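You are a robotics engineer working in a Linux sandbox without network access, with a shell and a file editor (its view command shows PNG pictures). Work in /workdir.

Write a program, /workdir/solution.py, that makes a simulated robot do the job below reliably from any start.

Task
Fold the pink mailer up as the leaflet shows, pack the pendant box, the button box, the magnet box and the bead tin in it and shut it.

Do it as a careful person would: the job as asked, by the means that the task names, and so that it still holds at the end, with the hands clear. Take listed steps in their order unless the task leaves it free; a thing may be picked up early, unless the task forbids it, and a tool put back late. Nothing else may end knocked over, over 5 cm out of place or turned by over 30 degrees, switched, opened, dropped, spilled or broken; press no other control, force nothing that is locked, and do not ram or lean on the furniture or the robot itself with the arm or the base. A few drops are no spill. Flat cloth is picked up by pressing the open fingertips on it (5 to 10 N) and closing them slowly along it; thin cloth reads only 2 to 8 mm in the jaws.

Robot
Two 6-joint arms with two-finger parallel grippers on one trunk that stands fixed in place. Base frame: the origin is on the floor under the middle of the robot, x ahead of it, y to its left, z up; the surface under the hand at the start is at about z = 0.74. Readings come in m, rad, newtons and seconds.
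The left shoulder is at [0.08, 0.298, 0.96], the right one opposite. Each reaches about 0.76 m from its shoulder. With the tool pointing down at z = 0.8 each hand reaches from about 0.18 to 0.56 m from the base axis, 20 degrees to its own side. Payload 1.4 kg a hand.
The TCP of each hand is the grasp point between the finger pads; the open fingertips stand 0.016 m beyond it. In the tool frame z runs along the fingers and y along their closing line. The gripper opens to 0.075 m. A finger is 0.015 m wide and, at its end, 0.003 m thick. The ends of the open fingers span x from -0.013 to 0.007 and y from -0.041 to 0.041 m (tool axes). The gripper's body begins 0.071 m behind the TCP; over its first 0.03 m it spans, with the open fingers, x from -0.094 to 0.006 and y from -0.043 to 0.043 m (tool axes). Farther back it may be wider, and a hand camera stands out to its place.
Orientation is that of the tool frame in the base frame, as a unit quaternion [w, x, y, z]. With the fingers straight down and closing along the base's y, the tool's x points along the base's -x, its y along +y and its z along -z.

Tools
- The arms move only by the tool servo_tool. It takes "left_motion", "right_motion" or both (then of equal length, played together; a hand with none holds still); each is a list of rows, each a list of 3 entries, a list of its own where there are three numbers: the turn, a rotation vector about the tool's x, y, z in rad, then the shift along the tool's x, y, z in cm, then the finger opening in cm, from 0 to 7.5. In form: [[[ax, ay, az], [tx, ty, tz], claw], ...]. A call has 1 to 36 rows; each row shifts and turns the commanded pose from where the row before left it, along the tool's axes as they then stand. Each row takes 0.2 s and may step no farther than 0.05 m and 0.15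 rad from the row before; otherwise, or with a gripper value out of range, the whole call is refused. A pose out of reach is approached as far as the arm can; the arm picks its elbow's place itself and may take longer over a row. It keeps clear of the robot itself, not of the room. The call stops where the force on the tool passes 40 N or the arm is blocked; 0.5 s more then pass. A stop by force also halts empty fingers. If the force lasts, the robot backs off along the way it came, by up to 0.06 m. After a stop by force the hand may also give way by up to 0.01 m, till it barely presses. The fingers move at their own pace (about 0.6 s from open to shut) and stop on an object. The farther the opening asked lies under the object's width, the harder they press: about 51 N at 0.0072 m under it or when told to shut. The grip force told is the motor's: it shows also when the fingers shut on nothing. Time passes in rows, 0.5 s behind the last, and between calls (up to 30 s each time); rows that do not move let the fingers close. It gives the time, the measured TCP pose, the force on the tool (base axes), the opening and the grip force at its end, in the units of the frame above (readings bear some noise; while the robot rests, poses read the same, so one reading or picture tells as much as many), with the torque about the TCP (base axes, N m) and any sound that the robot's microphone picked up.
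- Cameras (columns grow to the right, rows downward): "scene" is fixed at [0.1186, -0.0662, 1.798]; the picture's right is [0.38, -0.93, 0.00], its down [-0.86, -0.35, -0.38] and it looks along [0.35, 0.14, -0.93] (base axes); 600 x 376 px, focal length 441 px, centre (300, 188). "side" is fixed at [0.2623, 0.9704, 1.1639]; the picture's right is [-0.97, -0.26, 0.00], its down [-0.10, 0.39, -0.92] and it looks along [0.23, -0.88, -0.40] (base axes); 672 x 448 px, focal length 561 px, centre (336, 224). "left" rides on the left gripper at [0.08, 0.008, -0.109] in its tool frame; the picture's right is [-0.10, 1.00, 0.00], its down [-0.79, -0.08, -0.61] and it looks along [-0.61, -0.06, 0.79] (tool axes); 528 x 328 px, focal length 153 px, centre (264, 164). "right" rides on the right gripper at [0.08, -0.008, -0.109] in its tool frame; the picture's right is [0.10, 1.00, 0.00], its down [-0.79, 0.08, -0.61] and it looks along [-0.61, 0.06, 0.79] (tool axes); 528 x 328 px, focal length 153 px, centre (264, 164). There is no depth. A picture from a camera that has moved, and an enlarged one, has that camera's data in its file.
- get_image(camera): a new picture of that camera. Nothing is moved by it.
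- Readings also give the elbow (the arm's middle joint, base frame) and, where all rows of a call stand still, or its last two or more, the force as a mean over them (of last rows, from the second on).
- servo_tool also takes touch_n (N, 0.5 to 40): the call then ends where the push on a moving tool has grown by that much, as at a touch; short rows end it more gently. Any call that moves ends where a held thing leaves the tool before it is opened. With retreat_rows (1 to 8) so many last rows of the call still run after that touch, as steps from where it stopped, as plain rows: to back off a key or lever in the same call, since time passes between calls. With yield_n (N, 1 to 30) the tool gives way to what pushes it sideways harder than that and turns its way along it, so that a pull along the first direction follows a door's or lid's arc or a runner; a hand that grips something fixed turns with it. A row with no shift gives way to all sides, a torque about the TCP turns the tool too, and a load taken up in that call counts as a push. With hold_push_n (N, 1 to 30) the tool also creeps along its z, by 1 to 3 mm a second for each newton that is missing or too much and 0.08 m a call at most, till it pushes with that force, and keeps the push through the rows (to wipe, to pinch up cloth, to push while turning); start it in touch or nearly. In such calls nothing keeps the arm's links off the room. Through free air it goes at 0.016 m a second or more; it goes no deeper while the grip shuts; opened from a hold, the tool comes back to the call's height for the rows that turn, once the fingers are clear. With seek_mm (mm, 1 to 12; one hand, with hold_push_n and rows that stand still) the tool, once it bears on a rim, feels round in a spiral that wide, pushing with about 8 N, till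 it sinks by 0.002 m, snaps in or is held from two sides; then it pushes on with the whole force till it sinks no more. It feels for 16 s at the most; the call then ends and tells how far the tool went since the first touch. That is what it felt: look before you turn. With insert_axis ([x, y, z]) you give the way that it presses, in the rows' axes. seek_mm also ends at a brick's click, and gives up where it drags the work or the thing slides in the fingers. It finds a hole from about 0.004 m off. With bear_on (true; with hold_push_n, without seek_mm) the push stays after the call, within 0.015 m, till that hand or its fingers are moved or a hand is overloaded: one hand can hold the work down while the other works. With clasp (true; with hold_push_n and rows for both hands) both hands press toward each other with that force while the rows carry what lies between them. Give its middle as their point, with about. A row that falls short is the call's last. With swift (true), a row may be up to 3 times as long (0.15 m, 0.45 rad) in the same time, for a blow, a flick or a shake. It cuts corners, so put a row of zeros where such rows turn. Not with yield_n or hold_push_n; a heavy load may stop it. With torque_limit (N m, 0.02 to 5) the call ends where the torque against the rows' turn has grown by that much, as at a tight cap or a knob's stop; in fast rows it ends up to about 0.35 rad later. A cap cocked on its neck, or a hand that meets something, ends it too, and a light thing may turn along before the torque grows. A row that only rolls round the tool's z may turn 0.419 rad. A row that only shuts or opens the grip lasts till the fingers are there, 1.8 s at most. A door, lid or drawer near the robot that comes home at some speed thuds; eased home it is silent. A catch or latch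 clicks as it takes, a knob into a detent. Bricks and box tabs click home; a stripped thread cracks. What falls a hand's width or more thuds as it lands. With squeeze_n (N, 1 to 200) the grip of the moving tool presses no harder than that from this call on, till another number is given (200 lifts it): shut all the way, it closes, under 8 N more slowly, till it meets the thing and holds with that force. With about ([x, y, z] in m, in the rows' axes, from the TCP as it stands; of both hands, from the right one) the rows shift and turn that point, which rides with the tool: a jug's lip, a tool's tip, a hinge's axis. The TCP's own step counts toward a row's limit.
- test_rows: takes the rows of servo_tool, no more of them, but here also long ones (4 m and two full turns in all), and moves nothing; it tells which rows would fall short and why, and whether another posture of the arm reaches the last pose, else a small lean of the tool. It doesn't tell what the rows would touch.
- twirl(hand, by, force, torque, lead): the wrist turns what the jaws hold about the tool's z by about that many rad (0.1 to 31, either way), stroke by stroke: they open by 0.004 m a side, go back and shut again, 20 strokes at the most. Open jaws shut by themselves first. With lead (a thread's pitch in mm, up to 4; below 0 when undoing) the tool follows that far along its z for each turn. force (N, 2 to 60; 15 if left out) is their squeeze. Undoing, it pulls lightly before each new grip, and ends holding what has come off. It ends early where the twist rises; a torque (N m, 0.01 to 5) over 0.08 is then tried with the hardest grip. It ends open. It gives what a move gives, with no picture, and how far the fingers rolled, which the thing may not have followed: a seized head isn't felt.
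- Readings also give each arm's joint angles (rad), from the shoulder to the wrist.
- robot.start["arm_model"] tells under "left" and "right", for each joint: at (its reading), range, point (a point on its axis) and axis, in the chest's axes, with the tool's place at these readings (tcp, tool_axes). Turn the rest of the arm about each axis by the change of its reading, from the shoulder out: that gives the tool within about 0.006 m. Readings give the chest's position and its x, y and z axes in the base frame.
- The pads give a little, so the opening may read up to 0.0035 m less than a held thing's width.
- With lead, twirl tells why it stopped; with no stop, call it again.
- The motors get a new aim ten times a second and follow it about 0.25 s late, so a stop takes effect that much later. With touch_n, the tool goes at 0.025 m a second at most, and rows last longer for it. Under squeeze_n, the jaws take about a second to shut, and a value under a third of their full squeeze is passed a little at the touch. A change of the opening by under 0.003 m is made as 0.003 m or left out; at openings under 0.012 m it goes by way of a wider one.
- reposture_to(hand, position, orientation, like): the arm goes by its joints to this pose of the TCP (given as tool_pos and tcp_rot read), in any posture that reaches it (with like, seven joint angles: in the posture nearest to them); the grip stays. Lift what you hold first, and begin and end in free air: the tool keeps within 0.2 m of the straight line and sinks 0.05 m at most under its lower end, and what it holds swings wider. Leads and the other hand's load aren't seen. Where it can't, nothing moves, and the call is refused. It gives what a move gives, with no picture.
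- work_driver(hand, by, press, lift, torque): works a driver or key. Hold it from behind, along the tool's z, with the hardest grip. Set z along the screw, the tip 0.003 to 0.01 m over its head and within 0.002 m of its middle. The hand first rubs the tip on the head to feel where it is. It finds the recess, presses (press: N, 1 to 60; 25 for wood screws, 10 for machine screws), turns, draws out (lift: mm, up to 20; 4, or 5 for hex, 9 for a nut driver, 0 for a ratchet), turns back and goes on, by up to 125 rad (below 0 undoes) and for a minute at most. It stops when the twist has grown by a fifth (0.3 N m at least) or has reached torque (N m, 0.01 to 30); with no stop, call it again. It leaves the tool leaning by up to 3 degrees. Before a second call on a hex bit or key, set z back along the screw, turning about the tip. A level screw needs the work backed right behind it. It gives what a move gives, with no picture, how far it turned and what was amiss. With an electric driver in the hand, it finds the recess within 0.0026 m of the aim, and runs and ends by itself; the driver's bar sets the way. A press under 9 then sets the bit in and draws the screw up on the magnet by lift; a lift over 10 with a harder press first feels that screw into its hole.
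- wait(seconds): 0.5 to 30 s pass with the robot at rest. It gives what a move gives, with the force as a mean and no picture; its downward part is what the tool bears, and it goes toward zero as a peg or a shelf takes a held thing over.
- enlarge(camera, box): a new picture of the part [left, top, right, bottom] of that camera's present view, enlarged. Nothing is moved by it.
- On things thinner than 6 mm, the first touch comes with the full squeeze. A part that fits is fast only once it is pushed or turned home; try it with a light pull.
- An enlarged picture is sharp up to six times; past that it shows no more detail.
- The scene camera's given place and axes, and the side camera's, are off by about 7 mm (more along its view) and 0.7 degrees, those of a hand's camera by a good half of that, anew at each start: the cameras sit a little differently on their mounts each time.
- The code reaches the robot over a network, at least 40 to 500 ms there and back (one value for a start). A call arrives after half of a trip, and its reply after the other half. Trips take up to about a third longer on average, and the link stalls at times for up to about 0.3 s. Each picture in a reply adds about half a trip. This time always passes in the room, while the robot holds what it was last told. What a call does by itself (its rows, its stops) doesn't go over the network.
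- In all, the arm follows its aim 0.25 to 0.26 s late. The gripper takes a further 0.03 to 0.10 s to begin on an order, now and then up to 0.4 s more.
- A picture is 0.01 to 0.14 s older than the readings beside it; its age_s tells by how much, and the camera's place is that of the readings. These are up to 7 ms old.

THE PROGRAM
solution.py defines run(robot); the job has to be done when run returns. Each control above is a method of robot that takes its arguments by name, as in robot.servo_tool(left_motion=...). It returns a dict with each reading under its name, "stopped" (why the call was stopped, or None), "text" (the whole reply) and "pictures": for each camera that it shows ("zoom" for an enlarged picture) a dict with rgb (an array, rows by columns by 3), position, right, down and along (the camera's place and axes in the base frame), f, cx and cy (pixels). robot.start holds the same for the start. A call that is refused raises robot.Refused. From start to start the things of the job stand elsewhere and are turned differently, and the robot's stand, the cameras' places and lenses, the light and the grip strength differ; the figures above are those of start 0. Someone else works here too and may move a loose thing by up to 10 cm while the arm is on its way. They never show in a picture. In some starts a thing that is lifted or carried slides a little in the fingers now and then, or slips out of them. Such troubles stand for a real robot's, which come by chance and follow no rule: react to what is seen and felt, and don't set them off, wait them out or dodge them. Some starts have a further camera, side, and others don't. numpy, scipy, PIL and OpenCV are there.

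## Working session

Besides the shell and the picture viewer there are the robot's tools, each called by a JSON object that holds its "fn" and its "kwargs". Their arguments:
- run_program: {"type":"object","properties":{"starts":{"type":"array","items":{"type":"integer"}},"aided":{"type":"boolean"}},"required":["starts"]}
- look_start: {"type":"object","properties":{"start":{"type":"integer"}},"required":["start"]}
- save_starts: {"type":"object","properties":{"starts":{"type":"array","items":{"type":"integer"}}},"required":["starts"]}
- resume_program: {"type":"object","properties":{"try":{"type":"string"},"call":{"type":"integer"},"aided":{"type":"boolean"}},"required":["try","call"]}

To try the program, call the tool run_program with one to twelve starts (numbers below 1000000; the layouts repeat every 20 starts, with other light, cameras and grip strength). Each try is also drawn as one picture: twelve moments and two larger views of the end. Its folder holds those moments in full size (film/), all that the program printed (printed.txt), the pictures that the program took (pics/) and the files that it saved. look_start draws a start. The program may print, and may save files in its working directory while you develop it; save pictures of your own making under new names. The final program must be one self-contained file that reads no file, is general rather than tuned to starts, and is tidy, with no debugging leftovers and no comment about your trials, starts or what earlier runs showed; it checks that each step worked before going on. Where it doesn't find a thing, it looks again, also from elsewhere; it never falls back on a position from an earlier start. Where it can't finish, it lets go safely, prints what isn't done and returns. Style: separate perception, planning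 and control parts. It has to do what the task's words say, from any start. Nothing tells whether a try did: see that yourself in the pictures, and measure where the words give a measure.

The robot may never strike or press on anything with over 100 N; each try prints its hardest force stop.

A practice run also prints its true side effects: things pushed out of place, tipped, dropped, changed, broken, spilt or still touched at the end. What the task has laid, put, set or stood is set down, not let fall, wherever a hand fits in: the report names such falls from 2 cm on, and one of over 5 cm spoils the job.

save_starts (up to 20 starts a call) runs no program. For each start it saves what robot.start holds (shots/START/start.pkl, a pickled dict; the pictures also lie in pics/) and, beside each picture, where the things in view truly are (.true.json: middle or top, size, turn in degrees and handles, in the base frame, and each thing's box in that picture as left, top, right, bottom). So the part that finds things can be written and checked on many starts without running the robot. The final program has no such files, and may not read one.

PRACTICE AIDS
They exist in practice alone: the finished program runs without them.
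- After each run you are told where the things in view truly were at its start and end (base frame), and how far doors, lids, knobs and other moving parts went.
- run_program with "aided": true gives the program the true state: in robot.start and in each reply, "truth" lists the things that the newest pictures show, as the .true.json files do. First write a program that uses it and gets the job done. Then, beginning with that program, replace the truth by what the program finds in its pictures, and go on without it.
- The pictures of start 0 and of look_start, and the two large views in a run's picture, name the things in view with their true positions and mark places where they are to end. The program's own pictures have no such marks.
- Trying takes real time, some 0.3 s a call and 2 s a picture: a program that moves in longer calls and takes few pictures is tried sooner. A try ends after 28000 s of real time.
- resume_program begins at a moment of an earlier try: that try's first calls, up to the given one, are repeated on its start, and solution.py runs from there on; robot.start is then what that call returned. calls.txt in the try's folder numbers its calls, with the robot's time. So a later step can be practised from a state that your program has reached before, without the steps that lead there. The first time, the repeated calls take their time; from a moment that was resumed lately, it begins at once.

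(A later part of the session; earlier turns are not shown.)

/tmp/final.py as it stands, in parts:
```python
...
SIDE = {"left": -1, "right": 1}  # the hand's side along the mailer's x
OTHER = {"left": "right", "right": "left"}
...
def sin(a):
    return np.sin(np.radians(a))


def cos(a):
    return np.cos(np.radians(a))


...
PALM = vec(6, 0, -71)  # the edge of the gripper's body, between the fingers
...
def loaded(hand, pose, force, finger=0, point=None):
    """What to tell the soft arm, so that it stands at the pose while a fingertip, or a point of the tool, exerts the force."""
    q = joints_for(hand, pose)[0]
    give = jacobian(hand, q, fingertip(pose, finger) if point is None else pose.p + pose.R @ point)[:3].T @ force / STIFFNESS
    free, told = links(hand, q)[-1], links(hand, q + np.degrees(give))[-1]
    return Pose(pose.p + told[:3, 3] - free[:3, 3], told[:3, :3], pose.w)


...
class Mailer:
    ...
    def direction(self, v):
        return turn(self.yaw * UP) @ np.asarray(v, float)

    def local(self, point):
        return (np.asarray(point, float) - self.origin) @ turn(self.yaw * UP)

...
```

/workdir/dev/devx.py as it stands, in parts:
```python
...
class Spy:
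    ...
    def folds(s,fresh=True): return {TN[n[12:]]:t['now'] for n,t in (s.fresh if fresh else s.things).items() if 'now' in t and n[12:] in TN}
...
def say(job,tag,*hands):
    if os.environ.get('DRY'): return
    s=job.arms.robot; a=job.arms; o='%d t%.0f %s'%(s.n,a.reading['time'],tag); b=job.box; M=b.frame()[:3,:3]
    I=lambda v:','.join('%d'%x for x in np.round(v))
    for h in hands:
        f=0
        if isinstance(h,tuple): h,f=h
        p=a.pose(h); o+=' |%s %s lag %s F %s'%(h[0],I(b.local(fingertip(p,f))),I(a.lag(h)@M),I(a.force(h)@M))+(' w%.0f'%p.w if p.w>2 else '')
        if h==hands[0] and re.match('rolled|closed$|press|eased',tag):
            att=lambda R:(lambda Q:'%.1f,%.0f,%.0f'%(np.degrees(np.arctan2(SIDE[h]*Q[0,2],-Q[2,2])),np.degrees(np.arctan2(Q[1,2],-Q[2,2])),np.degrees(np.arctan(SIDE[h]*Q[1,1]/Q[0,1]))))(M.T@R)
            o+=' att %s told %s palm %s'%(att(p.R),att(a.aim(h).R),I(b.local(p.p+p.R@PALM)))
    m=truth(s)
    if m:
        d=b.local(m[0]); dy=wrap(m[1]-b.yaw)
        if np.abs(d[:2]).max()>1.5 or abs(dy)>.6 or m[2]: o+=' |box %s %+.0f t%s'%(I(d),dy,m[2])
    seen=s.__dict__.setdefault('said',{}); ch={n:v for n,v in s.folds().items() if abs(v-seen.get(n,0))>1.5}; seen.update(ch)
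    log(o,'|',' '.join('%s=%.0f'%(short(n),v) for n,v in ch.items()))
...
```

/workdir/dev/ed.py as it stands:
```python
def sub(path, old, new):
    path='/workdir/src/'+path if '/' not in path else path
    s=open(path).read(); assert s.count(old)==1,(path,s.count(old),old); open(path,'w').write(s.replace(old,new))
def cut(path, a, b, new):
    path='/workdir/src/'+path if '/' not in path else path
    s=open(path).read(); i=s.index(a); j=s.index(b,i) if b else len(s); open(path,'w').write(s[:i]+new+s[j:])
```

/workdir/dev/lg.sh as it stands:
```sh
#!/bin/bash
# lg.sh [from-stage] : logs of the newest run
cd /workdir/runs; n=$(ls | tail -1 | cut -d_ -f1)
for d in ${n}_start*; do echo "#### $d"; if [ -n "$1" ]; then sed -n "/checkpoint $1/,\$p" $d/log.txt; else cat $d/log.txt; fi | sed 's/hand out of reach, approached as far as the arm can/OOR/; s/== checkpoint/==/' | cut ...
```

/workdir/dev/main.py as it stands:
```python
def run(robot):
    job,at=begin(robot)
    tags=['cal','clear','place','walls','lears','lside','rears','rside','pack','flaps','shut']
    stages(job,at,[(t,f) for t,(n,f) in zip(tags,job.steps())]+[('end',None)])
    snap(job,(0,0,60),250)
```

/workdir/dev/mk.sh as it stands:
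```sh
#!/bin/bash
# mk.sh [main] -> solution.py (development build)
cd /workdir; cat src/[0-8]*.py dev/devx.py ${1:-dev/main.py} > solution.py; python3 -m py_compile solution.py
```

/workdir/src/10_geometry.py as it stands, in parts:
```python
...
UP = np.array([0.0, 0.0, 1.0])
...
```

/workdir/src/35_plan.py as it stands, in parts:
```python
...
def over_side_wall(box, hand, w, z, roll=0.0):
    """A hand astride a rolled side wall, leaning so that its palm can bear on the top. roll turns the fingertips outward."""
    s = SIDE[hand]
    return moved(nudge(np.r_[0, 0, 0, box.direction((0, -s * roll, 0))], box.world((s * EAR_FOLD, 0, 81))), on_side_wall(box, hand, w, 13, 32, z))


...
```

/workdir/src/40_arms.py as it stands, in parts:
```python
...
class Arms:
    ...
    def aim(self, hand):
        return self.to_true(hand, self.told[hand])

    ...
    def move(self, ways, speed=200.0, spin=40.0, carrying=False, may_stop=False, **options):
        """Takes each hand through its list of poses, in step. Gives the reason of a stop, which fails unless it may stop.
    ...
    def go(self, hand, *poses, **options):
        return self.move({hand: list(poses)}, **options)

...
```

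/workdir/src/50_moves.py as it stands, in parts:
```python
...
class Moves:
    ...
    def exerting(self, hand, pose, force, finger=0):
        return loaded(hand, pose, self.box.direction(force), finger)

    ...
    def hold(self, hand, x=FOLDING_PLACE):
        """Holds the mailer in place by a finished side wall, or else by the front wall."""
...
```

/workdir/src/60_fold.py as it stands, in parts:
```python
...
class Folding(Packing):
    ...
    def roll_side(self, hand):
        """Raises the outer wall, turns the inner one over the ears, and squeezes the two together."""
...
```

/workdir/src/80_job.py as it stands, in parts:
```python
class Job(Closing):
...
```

```bash
cd /workdir && cat dev/seg.sh dev/pl.sh dev/sum.sh; dev/seg.sh 075 56 116 180 220 | head -70
```

```text
#!/bin/bash
# seg.sh run start from to : the log between two call numbers
awk -v a=$3 -v b=$4 '{n=-1; if(match($0,/^[0-9]+ /)) n=$1+0; else if($1=="see"||$1=="item") n=$2+0; else if($2=="checkpoint") n=$5+0; else if(match($1,/^\[[0-9]+\]/)) n=substr($1,2)+0; if(n>=0) c=n; if(c>=a&&c<=b) print}' /workdir/runs/$1_start$2/log.txt | sed 's/== checkpoint [a-z]*-/== /; s/ call [0-9]* t[0-9]*//; s/hand out of reach, approached as far as the arm can/OOR/; s/; the commanded pose is now the measured one//' | cut -c1-${5:-180}
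#!/bin/bash
/workdir/dev/lg.sh | sed 's/; the commanded.*//; s/ told [^ ]*//; s/^[0-9]* t[0-9]* press //; s/, /,/g' | cut -c1-150 | sed -n '/rolled/,$p' | grep -v "left the tool"
#!/bin/bash
# sum.sh [run] : steps tried, failures and the last sight of each start
cd /workdir/runs; n=${1:-$(ls | tail -1 | cut -d_ -f1)}
for d in $(ls -d ${n}_start* | sort -V); do echo "## $d $(grep "checkpoint" $d/log.txt | sed 's/== checkpoint //; s/ call.*//; s/^[a-z]*-//; s/creaseside/cs/; s/creasewall/cw/; s/raiseback/rb/; s/raisefront/rf/; s/startbackear/sbe/; s/foldear/fe/; s/rightbackwall/rbw/; s/creaseouter/co/; s/lockside/lk/; s/foldwing/fw/; s/foldtuck/ft/; s/shutlid/sl/; s/tiltback/tb/' | grep -v "^cal\|^clear\|^walls\|ears$\|side$\|^flaps\|^shut$" | tr '\n' ' ')"
grep "FAILURE\|PRINT\|leant on\|force on\|blocked\|heard: [^c]" $d/log.txt | sed 's/hand out of reach, approached as far as the arm can/OOR/' | cut -c1-200 | head -8; grep " see " $d/log.txt | tail -1 | cut -c1-150; done
   see 116 (340,1,-91.1) sc 0.69 
== checkpoint walls
== creaseside116
   see 120 (341,1,-91.1) sc 0.68 
122 t127 pin |r 21,21,1 lag 10,3,-17 F 6,1,28 | 
124 t130 table 1.6 |l -252,22,1 lag 1,3,-4 F 0,-1,13 w50 | 
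125 t131 edge |l -236,22,1 lag 20,4,3 F -7,2,4 w50 | 
126 t133 lift 30 |l -226,23,39 lag 38,9,3 F -11,-1,4 w51 | LI=16 LT=14
127 t134 lift 42 |l -204,23,51 lag 12,5,2 F -3,2,0 w50 | LI=35 LO=4
128 t135 lift 52 |l -198,23,60 lag 3,1,1 F 0,3,0 w50 | LI=31 LT=11 LO=12
129 t136 lift 62 |l -194,23,65 lag 4,0,1 F -1,0,0 w50 | LO=15
130 t137 lift 72 |l -185,23,68 lag 4,0,2 F -2,1,-1 w50 | LI=35 LT=13
131 t138 lift 80 |l -178,23,70 lag 5,0,3 F -2,1,0 w50 | LO=18
132 t139 lift 88 |l -170,22,71 lag 6,0,3 F -2,-2,1 w50 | LO=22
133 t140 lift 95 |l -163,22,70 lag 6,1,3 F -2,-1,1 w50 | LI=32 LT=12 LO=28
134 t143 creased |l -162,22,70 lag 6,1,3 F -2,-1,0 w50 | LI=28 LO=30
   see 140 (341,1,-91.1) sc 0.76 miss [0.  0.2] -0.0 LI=23/16
== creaseside140
   see 144 (341,1,-91.1) sc 0.62 LI=23/16
146 t160 pin |r 21,22,1 lag 10,2,-17 F 5,0,29 | LO=11
148 t163 table 0.8 |l -251,22,1 lag -1,3,-4 F -1,2,10 w50 | LI=11 LT=-1 LO=0
149 t164 edge |l -231,23,1 lag 15,3,1 F -7,0,2 w51 | LI=14
150 t166 lift 30 |l -190,28,35 lag 3,2,2 F -2,0,0 w50 | LI=27 LT=8 LO=19
PRINT Drawing back: the finger slipped off the edge of the left wall
151 t167 withdrew |l -166,28,40 lag 0,1,2 F -1,-1,0 w50 | 
152 t169 withdrew |l -178,29,108 lag 0,-1,1 F 0,2,-1 w50 | LI=14 LT=1 LO=5
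153 t170 withdrew |l -180,29,163 lag 1,-2,1 F 0,-1,-1 w50 | 
154 t171 withdrew |r 20,23,5 lag 2,-1,-2 F 1,-2,2 | 
155 t172 withdrew |r 38,23,68 lag 2,-1,1 F 0,0,-1 | 
156 t173 withdrew |r 41,22,123 lag 1,0,1 F 0,1,-1 | 
   see 160 (341,2,-91.1) sc 0.78 miss [-0.8 -0. ] 0.0 LI=13/14
== creaseside160
   see 164 (341,2,-91.1) sc 0.60 
166 t185 pin |r 22,22,0 lag 10,3,-16 F 4,-1,30 | 
168 t188 table 0.8 |l -250,22,1 lag -2,3,-4 F 0,1,10 w50 | LI=11 LT=-1 LO=0
169 t190 edge |l -231,21,1 lag 15,4,1 F -7,-1,3 w50 | LI=14
170 t192 lift 30 |l -188,30,37 lag 2,1,1 F -2,0,0 w50 | LI=26 LT=8 LO=20
PRINT Drawing back: the finger slipped off the edge of the left wall
171 t192 withdrew |l -164,31,43 lag 0,0,1 F -2,0,0 w50 | 
172 t194 withdrew |l -177,29,109 lag 0,0,1 F 0,0,-1 w50 | LI=14 LT=1 LO=5
173 t195 withdrew |l -178,30,163 lag 0,-1,2 F 0,0,-2 w50 | 
174 t196 withdrew |r 20,23,5 lag 3,-2,-3 F 1,1,8 | 
175 t197 withdrew |r 40,22,66 lag 2,-1,2 F -1,3,-1 | 
176 t198 withdrew |r 41,22,121 lag 1,-1,2 F 0,0,0 | 
   see 180 (341,2,-91.1) sc 0.78 miss [0.1 0.1] -0.0 LI=13/14
FAILURE Failure('the left inner stays at 13 degrees') [('stages', 2191), ('raise_walls', 1890), ('achieve', 1303)]
```

```bash
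cd /workdir && cat dev/locks2.py; python3 dev/locks2.py 075 | head -70; sed -n 1,279p src/10_geometry.py | grep -n "PALM\|def gripper_solids\|def loaded\|STIFF" ; sed -n '/def gripper_solids/,/^$/p;/def loaded/,/^$/p' src/10_geometry.py
```

```text
import re,glob,sys
for d in sorted(sum([glob.glob('runs/%s_start*'%r) for r in sys.argv[1:]],[])):
    st={}; o=None
    for l in open(d+'/log.txt'):
        if '|' in l: st.update(re.findall(r'(\w+)=(-?\d+)(?!/|\d)',l))
        m=re.match(r'\d+ t\d+ (rolled|closed|press \d+|pressed home|eased) \|(\w) (\S+) lag (\S+) F (\S+)(?: w(\d+))?',l)
        if m:
            H=m.group(2).upper(); T=int(st.get(H+'T')); S=T+int(st.get(H+'I'))
            sg=-1 if H=='L' else 1
            F=[int(v) for v in m.group(5).split(',')]; p=[int(v) for v in m.group(3).split(',')]
            if m.group(1)=='closed': o='%s %s w%s %d|'%(d[5:].replace('_start','/'),H,m.group(6),T); n=0
            elif o is None: continue
            elif m.group(1)=='eased': print(o); o=None
            elif m.group(1).startswith('press '):
                n+=1
                if n<=3: o+=' w%s x%d z%d F%d,%d,%d T%d%s;'%(m.group(6),sg*p[0],p[2],sg*F[0],F[1],F[2],T,'' if abs(S-180)<2 else '/%d'%S)
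        if 'click' in l and o: o+=' *'
075/39 L w17 56| w14 x83 z17 F-2,-6,21 T72; * w14 x83 z15 F-1,-7,23 T85;
075/39 R w20 54| w16 x86 z19 F-1,-4,23 T62; w16 x86 z18 F-1,-7,28 T64; w16 x88 z13 F-1,-6,27 T64;
075/39 R w16 64| w17 x86 z19 F0,-6,22 T66; w17 x86 z18 F-2,-5,27 T68; w17 x87 z14 F-1,-6,28 T68; *
075/45 L w17 61| * w17 x83 z17 F-1,-9,20 T81;
075/45 R w20 52| w16 x86 z19 F0,-5,19 T59; w16 x86 z18 F0,-4,25 T59; w16 x89 z14 F0,-3,30 T61;
075/45 R w17 60| w17 x87 z18 F-1,-6,22 T62; w17 x87 z18 F-1,-6,27 T62; w18 x89 z15 F-2,-6,28 T64;
075/45 R w14 64| * w14 x86 z17 F2,-9,20 T80;
075/46 L w19 51| w14 x86 z19 F2,-8,22 T62; * w15 x86 z17 F-2,-8,26 T80;
075/46 R w17 54| w12 x80 z20 F-2,-5,17 T65; w12 x80 z20 F-1,-5,18 T65;
075/46 R w17 61| * w14 x82 z16 F-4,-4,20 T94;
075/47 L w15 57| w14 x83 z18 F-1,-7,15 T62; w14 x83 z17 F-2,-5,21 T62; w14 x84 z16 F-2,-6,26 T65;
075/47 L w17 60| w17 x87 z17 F1,-8,17 T68; * w17 x87 z15 F-2,-5,20 T80;
075/47 R w19 54| w16 x86 z19 F-2,-5,23 T62; w16 x87 z18 F-4,-4,27 T62; w16 x88 z15 F-2,-7,28 T64;
075/47 R w18 62| w18 x88 z19 F-1,-6,20 T65; w18 x88 z18 F-2,-7,25 T73; w18 x90 z15 F-3,-6,30 T78; *
075/48 L w14 60| w14 x83 z18 F-3,-4,19 T63; w14 x83 z17 F-2,-5,23 T70; w14 x84 z15 F-3,-6,27 T72; *
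075/48 R w16 59| w16 x86 z18 F-2,-5,21 T63; w16 x86 z16 F-1,-7,24 T73; * w16 x86 z14 F-1,-7,27 T80;
075/49 L w17 56| w13 x82 z17 F2,-5,20 T78; * w14 x82 z16 F-2,-5,24 T82;
075/50 L w15 58| w14 x84 z18 F-1,-7,23 T69; w14 x84 z17 F-1,-6,28 T69; w14 x85 z14 F-1,-6,28 T74; *
075/50 R w16 58| w16 x83 z16 F-2,-3,17 T61; w16 x84 z15 F-1,-4,19 T63; w16 x84 z14 F-2,-2,25 T66;
075/50 R w17 60| w17 x83 z16 F-2,-2,17 T63; w17 x84 z15 F-2,-2,19 T66; w17 x85 z13 F-1,-3,25 T71;
075/50 R w10 65| w11 x79 z15 F0,-2,13 T65; w12 x80 z14 F-1,-2,20 T69; w12 x81 z13 F-1,-3,25 T69; *
075/51 L w14 61| w14 x82 z19 F-3,-10,26 T72; * w14 x83 z16 F-1,-10,28 T82;
075/51 R w20 54| w17 x87 z18 F0,-6,23 T60; w17 x87 z17 F-2,-6,29 T60; w17 x89 z15 F-2,-4,30 T60;
075/51 R w18 60| w18 x87 z18 F-2,-4,23 T63; w18 x88 z17 F-2,-5,27 T65; w18 x90 z14 F-2,-4,28 T67;
075/51 R w10 68| w11 x79 z17 F6,-10,25 T68; w10 x79 z16 F4,-3,29 T68; w11 x81 z12 F5,-5,30 T68;
075/51 R w14 61| w14 x84 z18 F-1,-8,23 T68; w14 x84 z17 F-3,-5,25 T73; * w14 x85 z14 F-3,-7,27 T84;
075/60 L w16 58| w15 x83 z18 F-2,-7,21 T65; w15 x83 z16 F-2,-6,24 T74; * w15 x84 z14 F-3,-6,27 T83;
075/60 R w20 53| w16 x85 z20 F-2,-5,20 T64; w16 x85 z18 F-3,-4,28 T69; w16 x87 z16 F-2,-5,29 T72; *
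92:PALM = vec(6, 0, -71)  # the edge of the gripper's body, between the fingers
97:STIFFNESS = vec(180, 350, 240, 14, 16, 9.5) * 1000  # of the joints, N mm per rad
163:def loaded(hand, pose, force, finger=0, point=None):
166:    give = jacobian(hand, q, fingertip(pose, finger) if point is None else pose.p + pose.R @ point)[:3].T @ force / STIFFNESS
def loaded(hand, pose, force, finger=0, point=None):
    """What to tell the soft arm, so that it stands at the pose while a fingertip, or a point of the tool, exerts the force."""
    q = joints_for(hand, pose)[0]
    give = jacobian(hand, q, fingertip(pose, finger) if point is None else pose.p + pose.R @ point)[:3].T @ force / STIFFNESS
    free, told = links(hand, q)[-1], links(hand, q + np.degrees(give))[-1]
    return Pose(pose.p + told[:3, 3] - free[:3, 3], told[:3, :3], pose.w)
```

```bash
cd /workdir && sed -n 1,150p src/10_geometry.py
```

```text
# ----------------------------------------------------------------------------
# Geometry. Lengths are in mm and angles in degrees; only class Arms and class
# View deal in the robot's own units.
# ----------------------------------------------------------------------------

HANDS = ("left", "right")
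SIDE = {"left": -1, "right": 1}  # the hand's side along the mailer's x
OTHER = {"left": "right", "right": "left"}
UP = np.array([0.0, 0.0, 1.0])
TABLE = 740.0

Pose = namedtuple("Pose", "p R w")  # TCP, tool axes (columns), finger opening


class Failure(Exception):
    """A step that could not be done."""


def vec(*values):
    return np.array(values, float)


def unit(v):
    return np.asarray(v, float) / np.linalg.norm(v)


def sin(a):
    return np.sin(np.radians(a))


def cos(a):
    return np.cos(np.radians(a))


def tan(a):
    return np.tan(np.radians(a))


def wrap(a, period=360):
    return (a + period / 2) % period - period / 2


def turn(rotvec):
    return Rotation.from_rotvec(np.radians(rotvec)).as_matrix()


def turn_between(Ra, Rb):
    """The rotation vector, in the axes Ra, that takes Ra to Rb."""
    return np.degrees(Rotation.from_matrix(Ra.T @ Rb).as_rotvec())


def axes(z, x):
    """A frame with this z, and its x as near to the given one as may be."""
    z = unit(z)
    x = unit(x - z * (z @ x))
    return np.c_[x, np.cross(z, x), z]


def rigid(R=np.eye(3), p=(0, 0, 0)):
    T = np.eye(4)
    T[:3, :3], T[:3, 3] = R, p
    return T


def apply(T, points):
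    return np.asarray(points, float) @ T[:3, :3].T + T[:3, 3]


def between(a, b, share):
    """The pose this share of the way from a to b."""
    return Pose(a.p + share * (b.p - a.p), a.R @ turn(share * turn_between(a.R, b.R)), b.w)


def shifted(pose, by, w=None):
    return Pose(pose.p + by, pose.R, pose.w if w is None else w)


def moved(T, pose):
    return Pose(apply(T, pose.p), T[:3, :3] @ pose.R, pose.w)


def nudge(values, pivot):
    """The transform that turns by values[3:] about the pivot and shifts by values[:3]."""
    R = turn(values[3:])
    return rigid(R, pivot - R @ pivot + values[:3])


# ---- the arms

FINGERTIP = vec(2, 0, 16)  # in tool axes, fingers shut
PALM = vec(6, 0, -71)  # the edge of the gripper's body, between the fingers
WRIST = vec(44, 0, 166.3)  # from the wrist's centre to the TCP, in tool axes
TOOL_DOWN = np.diag([-1.0, 1.0, -1.0])
JOINT_LOW = vec(-147.8, -88, 2, -88, -88, -118)
JOINT_HIGH = vec(147.8, 118, 175, 88, 88, 118)
STIFFNESS = vec(180, 350, 240, 14, 16, 9.5) * 1000  # of the joints, N mm per rad


def shoulder(hand):
    return vec(60, -300 * SIDE[hand], 960)


def joints_for(hand, pose):
    """The joint angles of a pose, and how far (degrees) they are from a limit."""
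    wrist = pose.p - pose.R @ WRIST - shoulder(hand)
    base = np.degrees(np.arctan2(wrist[1], wrist[0]))
    local = turn(-base * UP) @ pose.R @ TOOL_DOWN
    pitch, swing, roll = Rotation.from_matrix(local).as_euler("YXZ", degrees=True)
    out = np.hypot(wrist[0], wrist[1]) - 20 + 74 * sin(pitch)
    up = wrist[2] + 74 * cos(pitch)
    upper, fore, span = 264, np.hypot(245, 60), np.hypot(out, up)
    bend = np.degrees(np.arccos(np.clip((span**2 - upper**2 - fore**2) / (2 * upper * fore), -1, 1)))
    lift = np.degrees(np.arctan2(out, up) - np.arctan2(fore * sin(bend), upper + fore * cos(bend)))
    elbow = bend + np.degrees(np.arctan2(60, 245))
    q = vec(base, lift, elbow, pitch - lift - elbow + 180, swing, roll)
    return q, min((q - JOINT_LOW).min(), (JOINT_HIGH - q).min(), (upper + fore - span) / 2)


def links(hand, q):
    """The frames of the six links, each with its origin on its joint's axis, and the tool's."""
    steps = ((shoulder(hand), q[0] * UP), ((20, 0, 0), (0, q[1], 0)), ((0, 0, 264), (0, q[2], 0)),
             ((-60, 0, 245), (0, q[3] - 180, 0)), ((0, 0, -74), (q[4], 0, 0)), ((0, 0, 0), q[5] * UP))
    frames, T = [], np.eye(4)
    for offset, rotation in steps:
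        T = T @ rigid(turn(rotation), offset)
        frames.append(T)
    return frames + [T @ rigid(TOOL_DOWN, TOOL_DOWN @ WRIST)]


def jacobian(hand, q, point):
    """How a point of the tool shifts (mm) and the tool turns (rad) per rad of each joint."""
    spins = [T[:3, axis] for T, axis in zip(links(hand, q), (2, 1, 1, 1, 0, 2))]
    return np.array([np.r_[np.cross(spin, point - T[:3, 3]), spin] for T, spin in zip(links(hand, q), spins)]).T


def misreading(hand, q, errors):
    """From the tool's pose as read to the true one. errors: the shoulder's shift and the joints' offsets."""
    return rigid(p=errors[:3]) @ links(hand, q + errors[3:])[-1] @ np.linalg.inv(links(hand, q)[-1])


def fingertip(pose, finger=0):
    """The tip of finger +1 or -1 (by the tool's y), or the middle between them."""
    return pose.p + pose.R @ (FINGERTIP + vec(0, finger * pose.w / 2, 0))


def within_joints(hand, pose, margin=4.0):
    """The pose, turned about its fingertip as far as the wrist's joints need."""
    q, low, high = joints_for(hand, pose)[0], JOINT_LOW + (0, 0, 0, margin, margin, margin), JOINT_HIGH - (0, 0, 0, margin, margin, margin)
    if ((low < q) & (q < high))[3:].all():
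```

```bash
cd /workdir
cat > dev/exp1.py <<'E'
def lock_side(self, hand):
    self.hold(OTHER[hand])
    arms, box, s = self.arms, self.box, SIDE[hand]
    def pressing(z, force, drag, roll, w):
        return loaded(hand, over_side_wall(box, hand, w, z, roll), box.direction((-s * drag, 0, -force)), point=PALM)
    arms.heard = ""
    self.roll_side(hand)
    self.busy.add(hand)
    def do(tag, *a, **k):
        arms.go(hand, pressing(*a), speed=40, may_stop=True, **k); say(self, "press %s %s" % (tag, a), hand)
        if "click" in arms.heard: raise Exception("clicked")
    do("near", 20, 0, 0, 4, 13)
    do("touch", 14, 0, 0, 4, 13)
    do("open", 12, 0, 0, 7, 19)
    do("b", 9, 2, 0, 8, 19)
    do("c", 9, 8, 0, 8, 19)
    for f in (8, 14):
        do("shut", 9, f, 0, 3, 0, squeeze_n=10)
        do("open", 9, f, 0, 6, 16, squeeze_n=200)
    raise Exception("done")
Job.lock_side=lock_side
E
cat dev/exp1.py dev/main.py > /tmp/m.py; dev/mk.sh /tmp/m.py; ls runs/075_start51/ | grep lockside; ls runs/075_start45/ | grep lockside; ls runs/075_start47/ | grep lockside;  ls runs/075_start50/ | grep lockside
```

```text
ck_326_lside-lockside326_t544.40.pkl
ck_406_rside-lockside406_t692.90.pkl
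ck_456_rside-lockside456_t768.60.pkl
ck_291_lside-lockside291_t469.90.pkl
ck_367_rside-lockside367_t609.70.pkl
ck_302_lside-lockside302_t556.70.pkl
ck_402_rside-lockside402_t754.70.pkl
ck_315_lside-lockside315_t549.80.pkl
ck_393_rside-lockside393_t700.80.pkl
```

{"fn": "resume_program", "kwargs": {"try": "runs/075_start51", "call": 406, "aided": true}}

```text
start 51: the program ran to its end; ended at 720 s after 17 calls; force stops 0; side effects: order box right inner is still touched; order box left side is still touched; order box left inner is still touched; order box lid is still touched; order box right roll is still touched; picture: runs/078_start51/film.png
truly, at the start (base frame, m): pink mailer middle [0.252, 0.054, 0.741], turned -68.0 degrees; pendant box middle [0.299, 0.359, 0.748], turned -22.0 degrees; pink mailer inside top [0.255, 0.056, 0.743], turned -68.0 degrees; button box middle [0.454, 0.33, 0.748], turned 1.0 degrees; magnet box middle [0.379, -0.221, 0.748], turned 41.0 degrees; bead tin middle [0.541, -0.109, 0.748], turned -10.0 degrees; pink mailer left lid wing middle [0.379, 0.213, 0.741], turned to 0.0 degrees (shut 90.0, open 0.0); pink mailer right outer wall middle [0.297, -0.059, 0.741], turned to -0.0 degrees (shut 90.0, open 0.0); pink mailer left back ear middle [0.296, 0.183, 0.741], turned to 0.0 degrees (shut 90.0, open 0.0); pink mailer right front ear middle [0.207, -0.074, 0.741], turned to -0.0 degrees (shut 90.0, open 0.0); pink mailer right wall top middle [0.312, -0.098, 0.741], turned to 0.0 degrees (shut 90.0, open 0.0); pink mailer right inner wall middle [0.327, -0.136, 0.741], turned to 0.0 degrees (shut 90.0, open 0.0); pink mailer right back ear middle [0.372, -0.008, 0.741], turned to 0.0 degrees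 (shut 90.0, open 0.0); pink mailer front wall middle [0.168, 0.021, 0.741], turned to -0.0 degrees (shut 90.0, open 0.0); pink mailer lid middle [0.417, 0.12, 0.741], turned to -0.0 degrees (shut 90.0, open 0.0); pink mailer back wall middle [0.335, 0.088, 0.741], turned to -0.0 degrees (shut 90.0, open 0.0)
truly, at the end (base frame, m): pink mailer middle [0.427, 0.01, 0.743], turned -89.0 degrees; pendant box middle [0.416, 0.428, 0.748], turned -16.0 degrees; pink mailer inside top [0.431, 0.01, 0.745], turned -89.0 degrees; button box middle [0.492, 0.376, 0.748], turned 5.0 degrees; magnet box middle [0.432, -0.382, 0.748], turned 15.0 degrees; bead tin middle [0.535, -0.397, 0.748], turned -43.0 degrees; pink mailer left outer wall middle [0.425, 0.092, 0.784], turned to 89.7 degrees (shut 90.0, open 0.0); pink mailer left inner wall middle [0.425, 0.086, 0.784], turned to 88.2 degrees (shut 90.0, open 0.0); pink mailer right outer wall middle [0.429, -0.075, 0.78], turned to 89.8 degrees (shut 90.0, open 0.0); pink mailer right inner wall middle [0.429, -0.067, 0.783], turned to 107.5 degrees (shut 90.0, open 0.0); pink mailer right back ear middle [0.459, -0.071, 0.779], turned to 89.5 degrees (shut 90.0, open 0.0); pink mailer left front ear middle [0.396, 0.088, 0.783], turned to 89.4 degrees (shut 90.0, open 0.0); pink mailer right front ear middle [0.399, -0.072, 0.779], turned to 89.5 degrees (shut 90.0, open 0.0); pink mailer left wall top middle [0.425, 0.088, 0.822], turned to 92.2 degrees (shut 90.0, open 0.0); pink mailer right wall top middle [0.429, -0.072, 0.82], turned to 69.9 degrees (shut 90.0, open 0.0); pink mailer back wall middle [0.48, 0.01, 0.782], turned to 87.9 degrees (shut 90.0, open 0.0)
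truly, parts that move: pink mailer left lid wing turns from 90 (shut) to 0 (open) degrees: 0 at the start, 0 to 0.2 on the way, 0.2 at the end; pink mailer right outer wall turns from 90 (shut) to 0 (open) degrees: -0 at the start, -0 to 90.4 on the way, 89.8 at the end; pink mailer left back ear turns from 90 (shut) to 0 (open) degrees: 0 at the start, 0 to 89.9 on the way, 89.4 at the end; pink mailer right front ear turns from 90 (shut) to 0 (open) degrees: -0 at the start, -0 to 91.5 on the way, 89.5 at the end; pink mailer right wall top turns from 90 (shut) to 0 (open) degrees: 0 at the start, -0.8 to 69.9 on the way, 69.9 at the end; pink mailer right inner wall turns from 90 (shut) to 0 (open) degrees: 0 at the start, 0 to 137.3 on the way, 107.5 at the end; pink mailer right back ear turns from 90 (shut) to 0 (open) degrees: 0 at the start, 0 to 94.7 on the way, 89.5 at the end; pink mailer front wall turns from 90 (shut) to 0 (open) degrees: -0 at the start, -0 to 89.2 on the way, 89 at the end
```

```bash
cd /workdir && dev/pl.sh
```

```text
412 t706 rolled |r 74,15,30 lag 0,-5,-5 F 0,0,7 w16 att -1.1,33,0 palm 75,-36,101 |l -76,6,36 lag 7,2,3 F -1,2,-3 w9 |box -3,1,4 +2 t1 | RI=126 RBE=90
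near (20,0,0,4,13) |r 79,17,23 lag 5,-4,-3 F -1,-2,3 w14 att 2.7,33,-0 palm 75,-34,94 |box -3,0,3 +2 t1 | RI=122 RT=54
touch (14,0,0,4,13) |r 80,17,20 lag 4,-4,-6 F 0,-3,14 w12 att 3.2,33,-0 palm 76,-34,90 |box -3,0,4 +2 t1 | RI=120 RT=59
open (12,0,0,7,19) |r 80,18,19 lag 8,-5,-7 F 0,-3,13 w19 att 5.3,33,-0 palm 74,-33,90 |box -2,1,4 +2 t1 | RI=113 RFE=90 RT=63
b (9,2,0,8,19) |r 82,18,18 lag 8,-7,-10 F -2,-5,18 w19 att 6.7,33,-0 palm 74,-33,88 |box -3,1,4 +2 t1 | RI=108 RT=69
c (9,8,0,8,19) |r 82,17,17 lag 11,-12,-14 F -3,-4,26 w19 att 6.7,34,-0 palm 74,-34,87 |box -2,1,4 +2 t2 | 
shut (9,8,0,3,0) |r 80,17,17 lag 8,-13,-15 F 1,-6,28 w12 att 2.6,33,-0 palm 77,-34,88 |box -3,1,4 +2 t1 | RI=110
open (9,8,0,6,16) |r 81,17,17 lag 11,-12,-15 F 1,-5,26 w16 att 4.9,33,-0 palm 75,-34,88 |box -3,1,4 +2 t1 | RI=108
shut (9,14,0,3,0) |r 81,16,13 lag 11,-17,-16 F 0,-5,28 w13 att 2.9,33,-0 palm 78,-35,84 |box -3,1,3 +2 t1 | RFE=92
open (9,14,0,6,16) |r 83,16,14 lag 12,-17,-16 F 0,-5,28 w17 att 5.2,33,-0 palm 76,-35,84 |box -3,1,3 +2 t1 | RFE=90
FAILURE Exception('done') [('build_side',1910),('attempt',2184),('attempt',1308),('lock_side',2234)]
```

```bash
cd /workdir && python3 - <<'E'
import sys; sys.path.insert(0,'dev')
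from ed import sub
sub('dev/devx.py',"""            o+=' att %s told %s palm %s'%(att(p.R),att(a.aim(h).R),I(b.local(p.p+p.R@PALM)))
""","""            o+=' att %s told %s'%(att(p.R).split(',')[0],att(a.aim(h).R))
            Fo=s.folds(False); O,T_,N=[Fo.get(h+' '+n,0) for n in('outer','top','inner')]
            o+=' O%.1f T%.1f tab %.1f,%.1f%s'%(O,T_,83.2+77.1*cos(O)+6.8*cos(O+T_)+77.9*cos(O+T_+N),1.5+77.1*sin(O)+6.8*sin(O+T_)+77.9*sin(O+T_+N),'' if all(h+' '+n in s.folds() for n in('outer','top','inner')) else '?')
""")
E
cat dev/exp1.py dev/main.py > /tmp/m.py; dev/mk.sh /tmp/m.py; ls runs/078_start51/pics | head -20; ls runs/075_start51/pics | head -5; cat runs/078_start51/calls.txt | head -3
```

```text
458_zoom.json
458_zoom.png
475_zoom.json
475_zoom.png
000_left.json
000_left.png
000_right.json
000_right.png
000_scene.json
1 2.2 s servo_tool
2 2.5 s get_image
3 3.3 s enlarge
```

{"fn": "resume_program", "kwargs": {"try": "runs/075_start51", "call": 406, "aided": true}}

```text
start 51: the program ran to its end; ended at 720 s after 17 calls; force stops 0; side effects: order box left side is still touched; order box left inner is still touched; order box front is still touched; order box lid is still touched; order box right roll is still touched; picture: runs/079_start51/film.png
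truly, at the start (base frame, m): pink mailer middle [0.252, 0.054, 0.741], turned -68.0 degrees; pendant box middle [0.299, 0.359, 0.748], turned -22.0 degrees; pink mailer inside top [0.255, 0.056, 0.743], turned -68.0 degrees; button box middle [0.454, 0.33, 0.748], turned 1.0 degrees; magnet box middle [0.379, -0.221, 0.748], turned 41.0 degrees; bead tin middle [0.541, -0.109, 0.748], turned -10.0 degrees; pink mailer left lid wing middle [0.379, 0.213, 0.741], turned to 0.0 degrees (shut 90.0, open 0.0); pink mailer right outer wall middle [0.297, -0.059, 0.741], turned to -0.0 degrees (shut 90.0, open 0.0); pink mailer left back ear middle [0.296, 0.183, 0.741], turned to 0.0 degrees (shut 90.0, open 0.0); pink mailer right front ear middle [0.207, -0.074, 0.741], turned to -0.0 degrees (shut 90.0, open 0.0); pink mailer right wall top middle [0.312, -0.098, 0.741], turned to 0.0 degrees (shut 90.0, open 0.0); pink mailer right inner wall middle [0.327, -0.136, 0.741], turned to 0.0 degrees (shut 90.0, open 0.0); pink mailer right back ear middle [0.372, -0.008, 0.741], turned to 0.0 degrees (shut 90.0, open 0.0); pink mailer front wall middle [0.168, 0.021, 0.741], turned to -0.0 degrees (shut 90.0, open 0.0); pink mailer lid middle [0.417, 0.12, 0.741], turned to -0.0 degrees (shut 90.0, open 0.0); pink mailer back wall middle [0.335, 0.088, 0.741], turned to -0.0 degrees (shut 90.0, open 0.0)
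truly, at the end (base frame, m): pink mailer middle [0.427, 0.01, 0.743], turned -89.0 degrees; pendant box middle [0.416, 0.428, 0.748], turned -16.0 degrees; pink mailer inside top [0.431, 0.01, 0.744], turned -89.0 degrees; button box middle [0.492, 0.376, 0.748], turned 5.0 degrees; magnet box middle [0.432, -0.382, 0.748], turned 15.0 degrees; bead tin middle [0.535, -0.397, 0.748], turned -43.0 degrees; pink mailer left outer wall middle [0.425, 0.092, 0.783], turned to 89.7 degrees (shut 90.0, open 0.0); pink mailer left inner wall middle [0.425, 0.086, 0.783], turned to 87.9 degrees (shut 90.0, open 0.0); pink mailer right outer wall middle [0.429, -0.074, 0.78], turned to 89.9 degrees (shut 90.0, open 0.0); pink mailer right inner wall middle [0.429, -0.067, 0.783], turned to 108.5 degrees (shut 90.0, open 0.0); pink mailer right back ear middle [0.459, -0.07, 0.779], turned to 89.5 degrees (shut 90.0, open 0.0); pink mailer left front ear middle [0.396, 0.088, 0.782], turned to 89.4 degrees (shut 90.0, open 0.0); pink mailer right front ear middle [0.4, -0.072, 0.779], turned to 89.5 degrees (shut 90.0, open 0.0); pink mailer left wall top middle [0.425, 0.088, 0.821], turned to 92.5 degrees (shut 90.0, open 0.0); pink mailer right wall top middle [0.429, -0.072, 0.82], turned to 70.2 degrees (shut 90.0, open 0.0); pink mailer back wall middle [0.48, 0.01, 0.782], turned to 87.7 degrees (shut 90.0, open 0.0)
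truly, parts that move: pink mailer left lid wing turns from 90 (shut) to 0 (open) degrees: 0 at the start, 0 to 0.2 on the way, 0.2 at the end; pink mailer right outer wall turns from 90 (shut) to 0 (open) degrees: -0 at the start, -0 to 90.4 on the way, 89.9 at the end; pink mailer left back ear turns from 90 (shut) to 0 (open) degrees: 0 at the start, 0 to 89.9 on the way, 89.4 at the end; pink mailer right front ear turns from 90 (shut) to 0 (open) degrees: -0 at the start, -0 to 91.5 on the way, 89.5 at the end; pink mailer right wall top turns from 90 (shut) to 0 (open) degrees: 0 at the start, -0.8 to 70.2 on the way, 70.2 at the end; pink mailer right inner wall turns from 90 (shut) to 0 (open) degrees: 0 at the start, 0 to 138.4 on the way, 108.5 at the end; pink mailer right back ear turns from 90 (shut) to 0 (open) degrees: 0 at the start, 0 to 94.7 on the way, 89.5 at the end; pink mailer front wall turns from 90 (shut) to 0 (open) degrees: -0 at the start, -0 to 89.2 on the way, 89 at the end
```

```bash
cd /workdir && dev/pl.sh
```

```text
412 t706 rolled |r 74,16,30 lag 1,-5,-5 F 1,-1,7 w15 att -1.0 O90.4 T48.1 tab 68.3,5.8 |l -76,6,35 lag 8,2,4 F -2,2,-1 w9 |box -3,2,3 +2 t1 | RI=125 R
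near (20,0,0,4,13) |r 79,19,24 lag 5,-6,-4 F 1,-3,4 w12 att 3.0 O90.3 T56.0 tab 74.0,4.5 |box -2,1,3 +2 t1 | RI=121 RT=56
touch (14,0,0,4,13) |r 79,18,20 lag 5,-5,-6 F -1,-2,10 w12 att 3.1 O90.3 T57.0 tab 74.2,4.4 |box -2,1,3 +2 t1 | 
open (12,0,0,7,19) |r 80,19,19 lag 8,-6,-7 F 0,-4,12 w19 att 5.7 O89.8 T65.0 tab 70.5,3.9 |box -2,2,3 +2 t1 | RI=110 RFE=90 LT=93 RT=65
b (9,2,0,8,19) |r 82,19,19 lag 9,-8,-11 F -1,-4,18 w19 att 6.6 O89.8 T67.7 tab 71.8,3.5 |box -2,2,3 +2 t1 | RI=108 RT=68
c (9,8,0,8,19) |r 82,19,17 lag 11,-13,-14 F -3,-4,25 w19 att 7.0 O89.7 T69.9 tab 72.2,3.2 |box -2,2,3 +2 t1 | RI=107 RT=70
shut (9,8,0,3,0) |r 80,19,18 lag 9,-14,-16 F 1,-7,25 w13 att 2.7 O90.3 T68.9 tab 72.6,3.2 |box -2,2,3 +2 t1 | 
open (9,8,0,6,16) |r 82,19,17 lag 10,-14,-15 F 1,-5,26 w17 att 5.3 O89.9 T69.7 tab 72.6,3.2 |box -2,2,3 +2 t1 | 
shut (9,14,0,3,0) |r 82,17,14 lag 11,-19,-17 F 3,-4,28 w11 att 3.1 O90.3 T68.9 tab 75.1,3.1 |box -2,2,3 +2 t1 | RI=110
open (9,14,0,6,16) |r 83,17,14 lag 11,-18,-17 F 0,-4,27 w16 att 5.4 O89.9 T70.2 tab 75.0,3.0 |box -2,2,3 +2 t1 | 
FAILURE Exception('done') [('build_side',1910),('attempt',2186),('attempt',1308),('lock_side',2236)]
```

```bash
cd /workdir && cat > dev/exp1.py <<'E'
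def lock_side(self, hand):
    self.hold(OTHER[hand])
    arms, box, s = self.arms, self.box, SIDE[hand]
    def pressing(z, force, out, roll, w):
        return self.exerting(hand, loaded(hand, over_side_wall(box, hand, w, z, roll), -force * UP, point=PALM), (s * out, 0, 0), s)
    arms.heard = ""
    self.roll_side(hand)
    self.busy.add(hand)
    def do(tag, *a, **k):
        arms.move({hand: [pressing(*a)], self.holder: [self.exerting(self.holder, self.held, (-s * a[2] * .6, 0, -3))]}, speed=40, may_stop=True, **k); say(self, "press %s %s" % (tag, a), hand)
        if "click" in arms.heard: raise Exception("clicked")
    do("near", 20, 0, 2, 5, 13)
    do("touch", 14, 0, 7, 6, 13)
    do("open", 13, 0, 7, 7, 18)
    do("b", 9, 2, 7, 7, 18)
    do("c", 9, 8, 7, 7, 18)
    do("d", 9, 8, 11, 7, 18)
    for f in (8,):
        do("shut", 9, f, 7, 3, 0, squeeze_n=20)
        do("open", 9, f, 7, 6, 16, squeeze_n=200)
    raise Exception("done")
Job.lock_side=lock_side
E
cat dev/exp1.py dev/main.py > /tmp/m.py; dev/mk.sh /tmp/m.py; grep -n "def tool" -A12 src/10_geometry.py
```

```text
267:    def tool(self, tip, pointing, camera, w=0.0, finger=0, panel=None):
268-        """The pose with a fingertip at tip. All is given in the mailer's frame, or as on a panel of the flat blank."""
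269-        R = axes(pointing, vec(*camera))
270-        pose = Pose(tip - R @ (FINGERTIP + vec(0, finger * w / 2, 0)), R, float(w))
271-        return moved(self.panel_frames()[panel] if panel else self.frame(), pose)
272-
273-
274-# ---- the things to pack, in the order of the task: length and width of each. They are all equally high.
275-
276-ITEMS = {"pendant box": (64, 46), "button box": (58, 44), "magnet box": (50, 50), "bead tin": (48, 48)}
277-ITEM_HEIGHT, TIN_LABEL = 16.0, 41.0
278-
279-Item = namedtuple("Item", "name xy yaw score")
```

{"fn": "resume_program", "kwargs": {"try": "runs/075_start51", "call": 406, "aided": true}}

```text
start 51: the program ran to its end; ended at 718 s after 15 calls; force stops 0; side effects: order box right side is still touched; order box right inner is still touched; order box left side is still touched; order box left inner is still touched; order box lid is still touched; order box right roll is still touched; picture: runs/080_start51/film.png
truly, at the start (base frame, m): pink mailer middle [0.252, 0.054, 0.741], turned -68.0 degrees; pendant box middle [0.299, 0.359, 0.748], turned -22.0 degrees; pink mailer inside top [0.255, 0.056, 0.743], turned -68.0 degrees; button box middle [0.454, 0.33, 0.748], turned 1.0 degrees; magnet box middle [0.379, -0.221, 0.748], turned 41.0 degrees; bead tin middle [0.541, -0.109, 0.748], turned -10.0 degrees; pink mailer left lid wing middle [0.379, 0.213, 0.741], turned to 0.0 degrees (shut 90.0, open 0.0); pink mailer right outer wall middle [0.297, -0.059, 0.741], turned to -0.0 degrees (shut 90.0, open 0.0); pink mailer left back ear middle [0.296, 0.183, 0.741], turned to 0.0 degrees (shut 90.0, open 0.0); pink mailer right front ear middle [0.207, -0.074, 0.741], turned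 to -0.0 degrees (shut 90.0, open 0.0); pink mailer right wall top middle [0.312, -0.098, 0.741], turned to 0.0 degrees (shut 90.0, open 0.0); pink mailer right inner wall middle [0.327, -0.136, 0.741], turned to 0.0 degrees (shut 90.0, open 0.0); pink mailer right back ear middle [0.372, -0.008, 0.741], turned to 0.0 degrees (shut 90.0, open 0.0); pink mailer front wall middle [0.168, 0.021, 0.741], turned to -0.0 degrees (shut 90.0, open 0.0); pink mailer lid middle [0.417, 0.12, 0.741], turned to -0.0 degrees (shut 90.0, open 0.0); pink mailer back wall middle [0.335, 0.088, 0.741], turned to -0.0 degrees (shut 90.0, open 0.0)
truly, at the end (base frame, m): pink mailer middle [0.426, 0.008, 0.742], turned -89.0 degrees; pendant box middle [0.416, 0.428, 0.748], turned -16.0 degrees; pink mailer inside top [0.43, 0.008, 0.744], turned -89.0 degrees; button box middle [0.492, 0.376, 0.748], turned 5.0 degrees; magnet box middle [0.432, -0.382, 0.748], turned 15.0 degrees; bead tin middle [0.535, -0.397, 0.748], turned -43.0 degrees; pink mailer left outer wall middle [0.424, 0.091, 0.782], turned to 89.7 degrees (shut 90.0, open 0.0); pink mailer left inner wall middle [0.424, 0.085, 0.783], turned to 88.2 degrees (shut 90.0, open 0.0); pink mailer right outer wall middle [0.427, -0.075, 0.78], turned to 90.3 degrees (shut 90.0, open 0.0); pink mailer right inner wall middle [0.427, -0.069, 0.78], turned to 86.9 degrees (shut 90.0, open 0.0); pink mailer right back ear middle [0.457, -0.072, 0.779], turned to 89.9 degrees (shut 90.0, open 0.0); pink mailer left front ear middle [0.395, 0.087, 0.781], turned to 89.5 degrees (shut 90.0, open 0.0); pink mailer right front ear middle [0.398, -0.073, 0.779], turned to 89.9 degrees (shut 90.0, open 0.0); pink mailer left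 wall top middle [0.424, 0.087, 0.82], turned to 92.2 degrees (shut 90.0, open 0.0); pink mailer right wall top middle [0.427, -0.072, 0.818], turned to 93.5 degrees (shut 90.0, open 0.0); pink mailer back wall middle [0.479, 0.009, 0.781], turned to 87.8 degrees (shut 90.0, open 0.0)
truly, parts that move: pink mailer left lid wing turns from 90 (shut) to 0 (open) degrees: 0 at the start, 0 to 0.2 on the way, 0.2 at the end; pink mailer right outer wall turns from 90 (shut) to 0 (open) degrees: -0 at the start, -0 to 90.4 on the way, 90.3 at the end; pink mailer left back ear turns from 90 (shut) to 0 (open) degrees: 0 at the start, 0 to 89.9 on the way, 89.4 at the end; pink mailer right front ear turns from 90 (shut) to 0 (open) degrees: -0 at the start, -0 to 91.5 on the way, 89.9 at the end; pink mailer right wall top turns from 90 (shut) to 0 (open) degrees: 0 at the start, -0.8 to 93.6 on the way, 93.5 at the end; pink mailer right inner wall turns from 90 (shut) to 0 (open) degrees: 0 at the start, 0 to 138.4 on the way, 86.9 at the end; pink mailer right back ear turns from 90 (shut) to 0 (open) degrees: 0 at the start, 0 to 94.7 on the way, 89.9 at the end; pink mailer front wall turns from 90 (shut) to 0 (open) degrees: -0 at the start, -0 to 89.2 on the way, 89 at the end
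```

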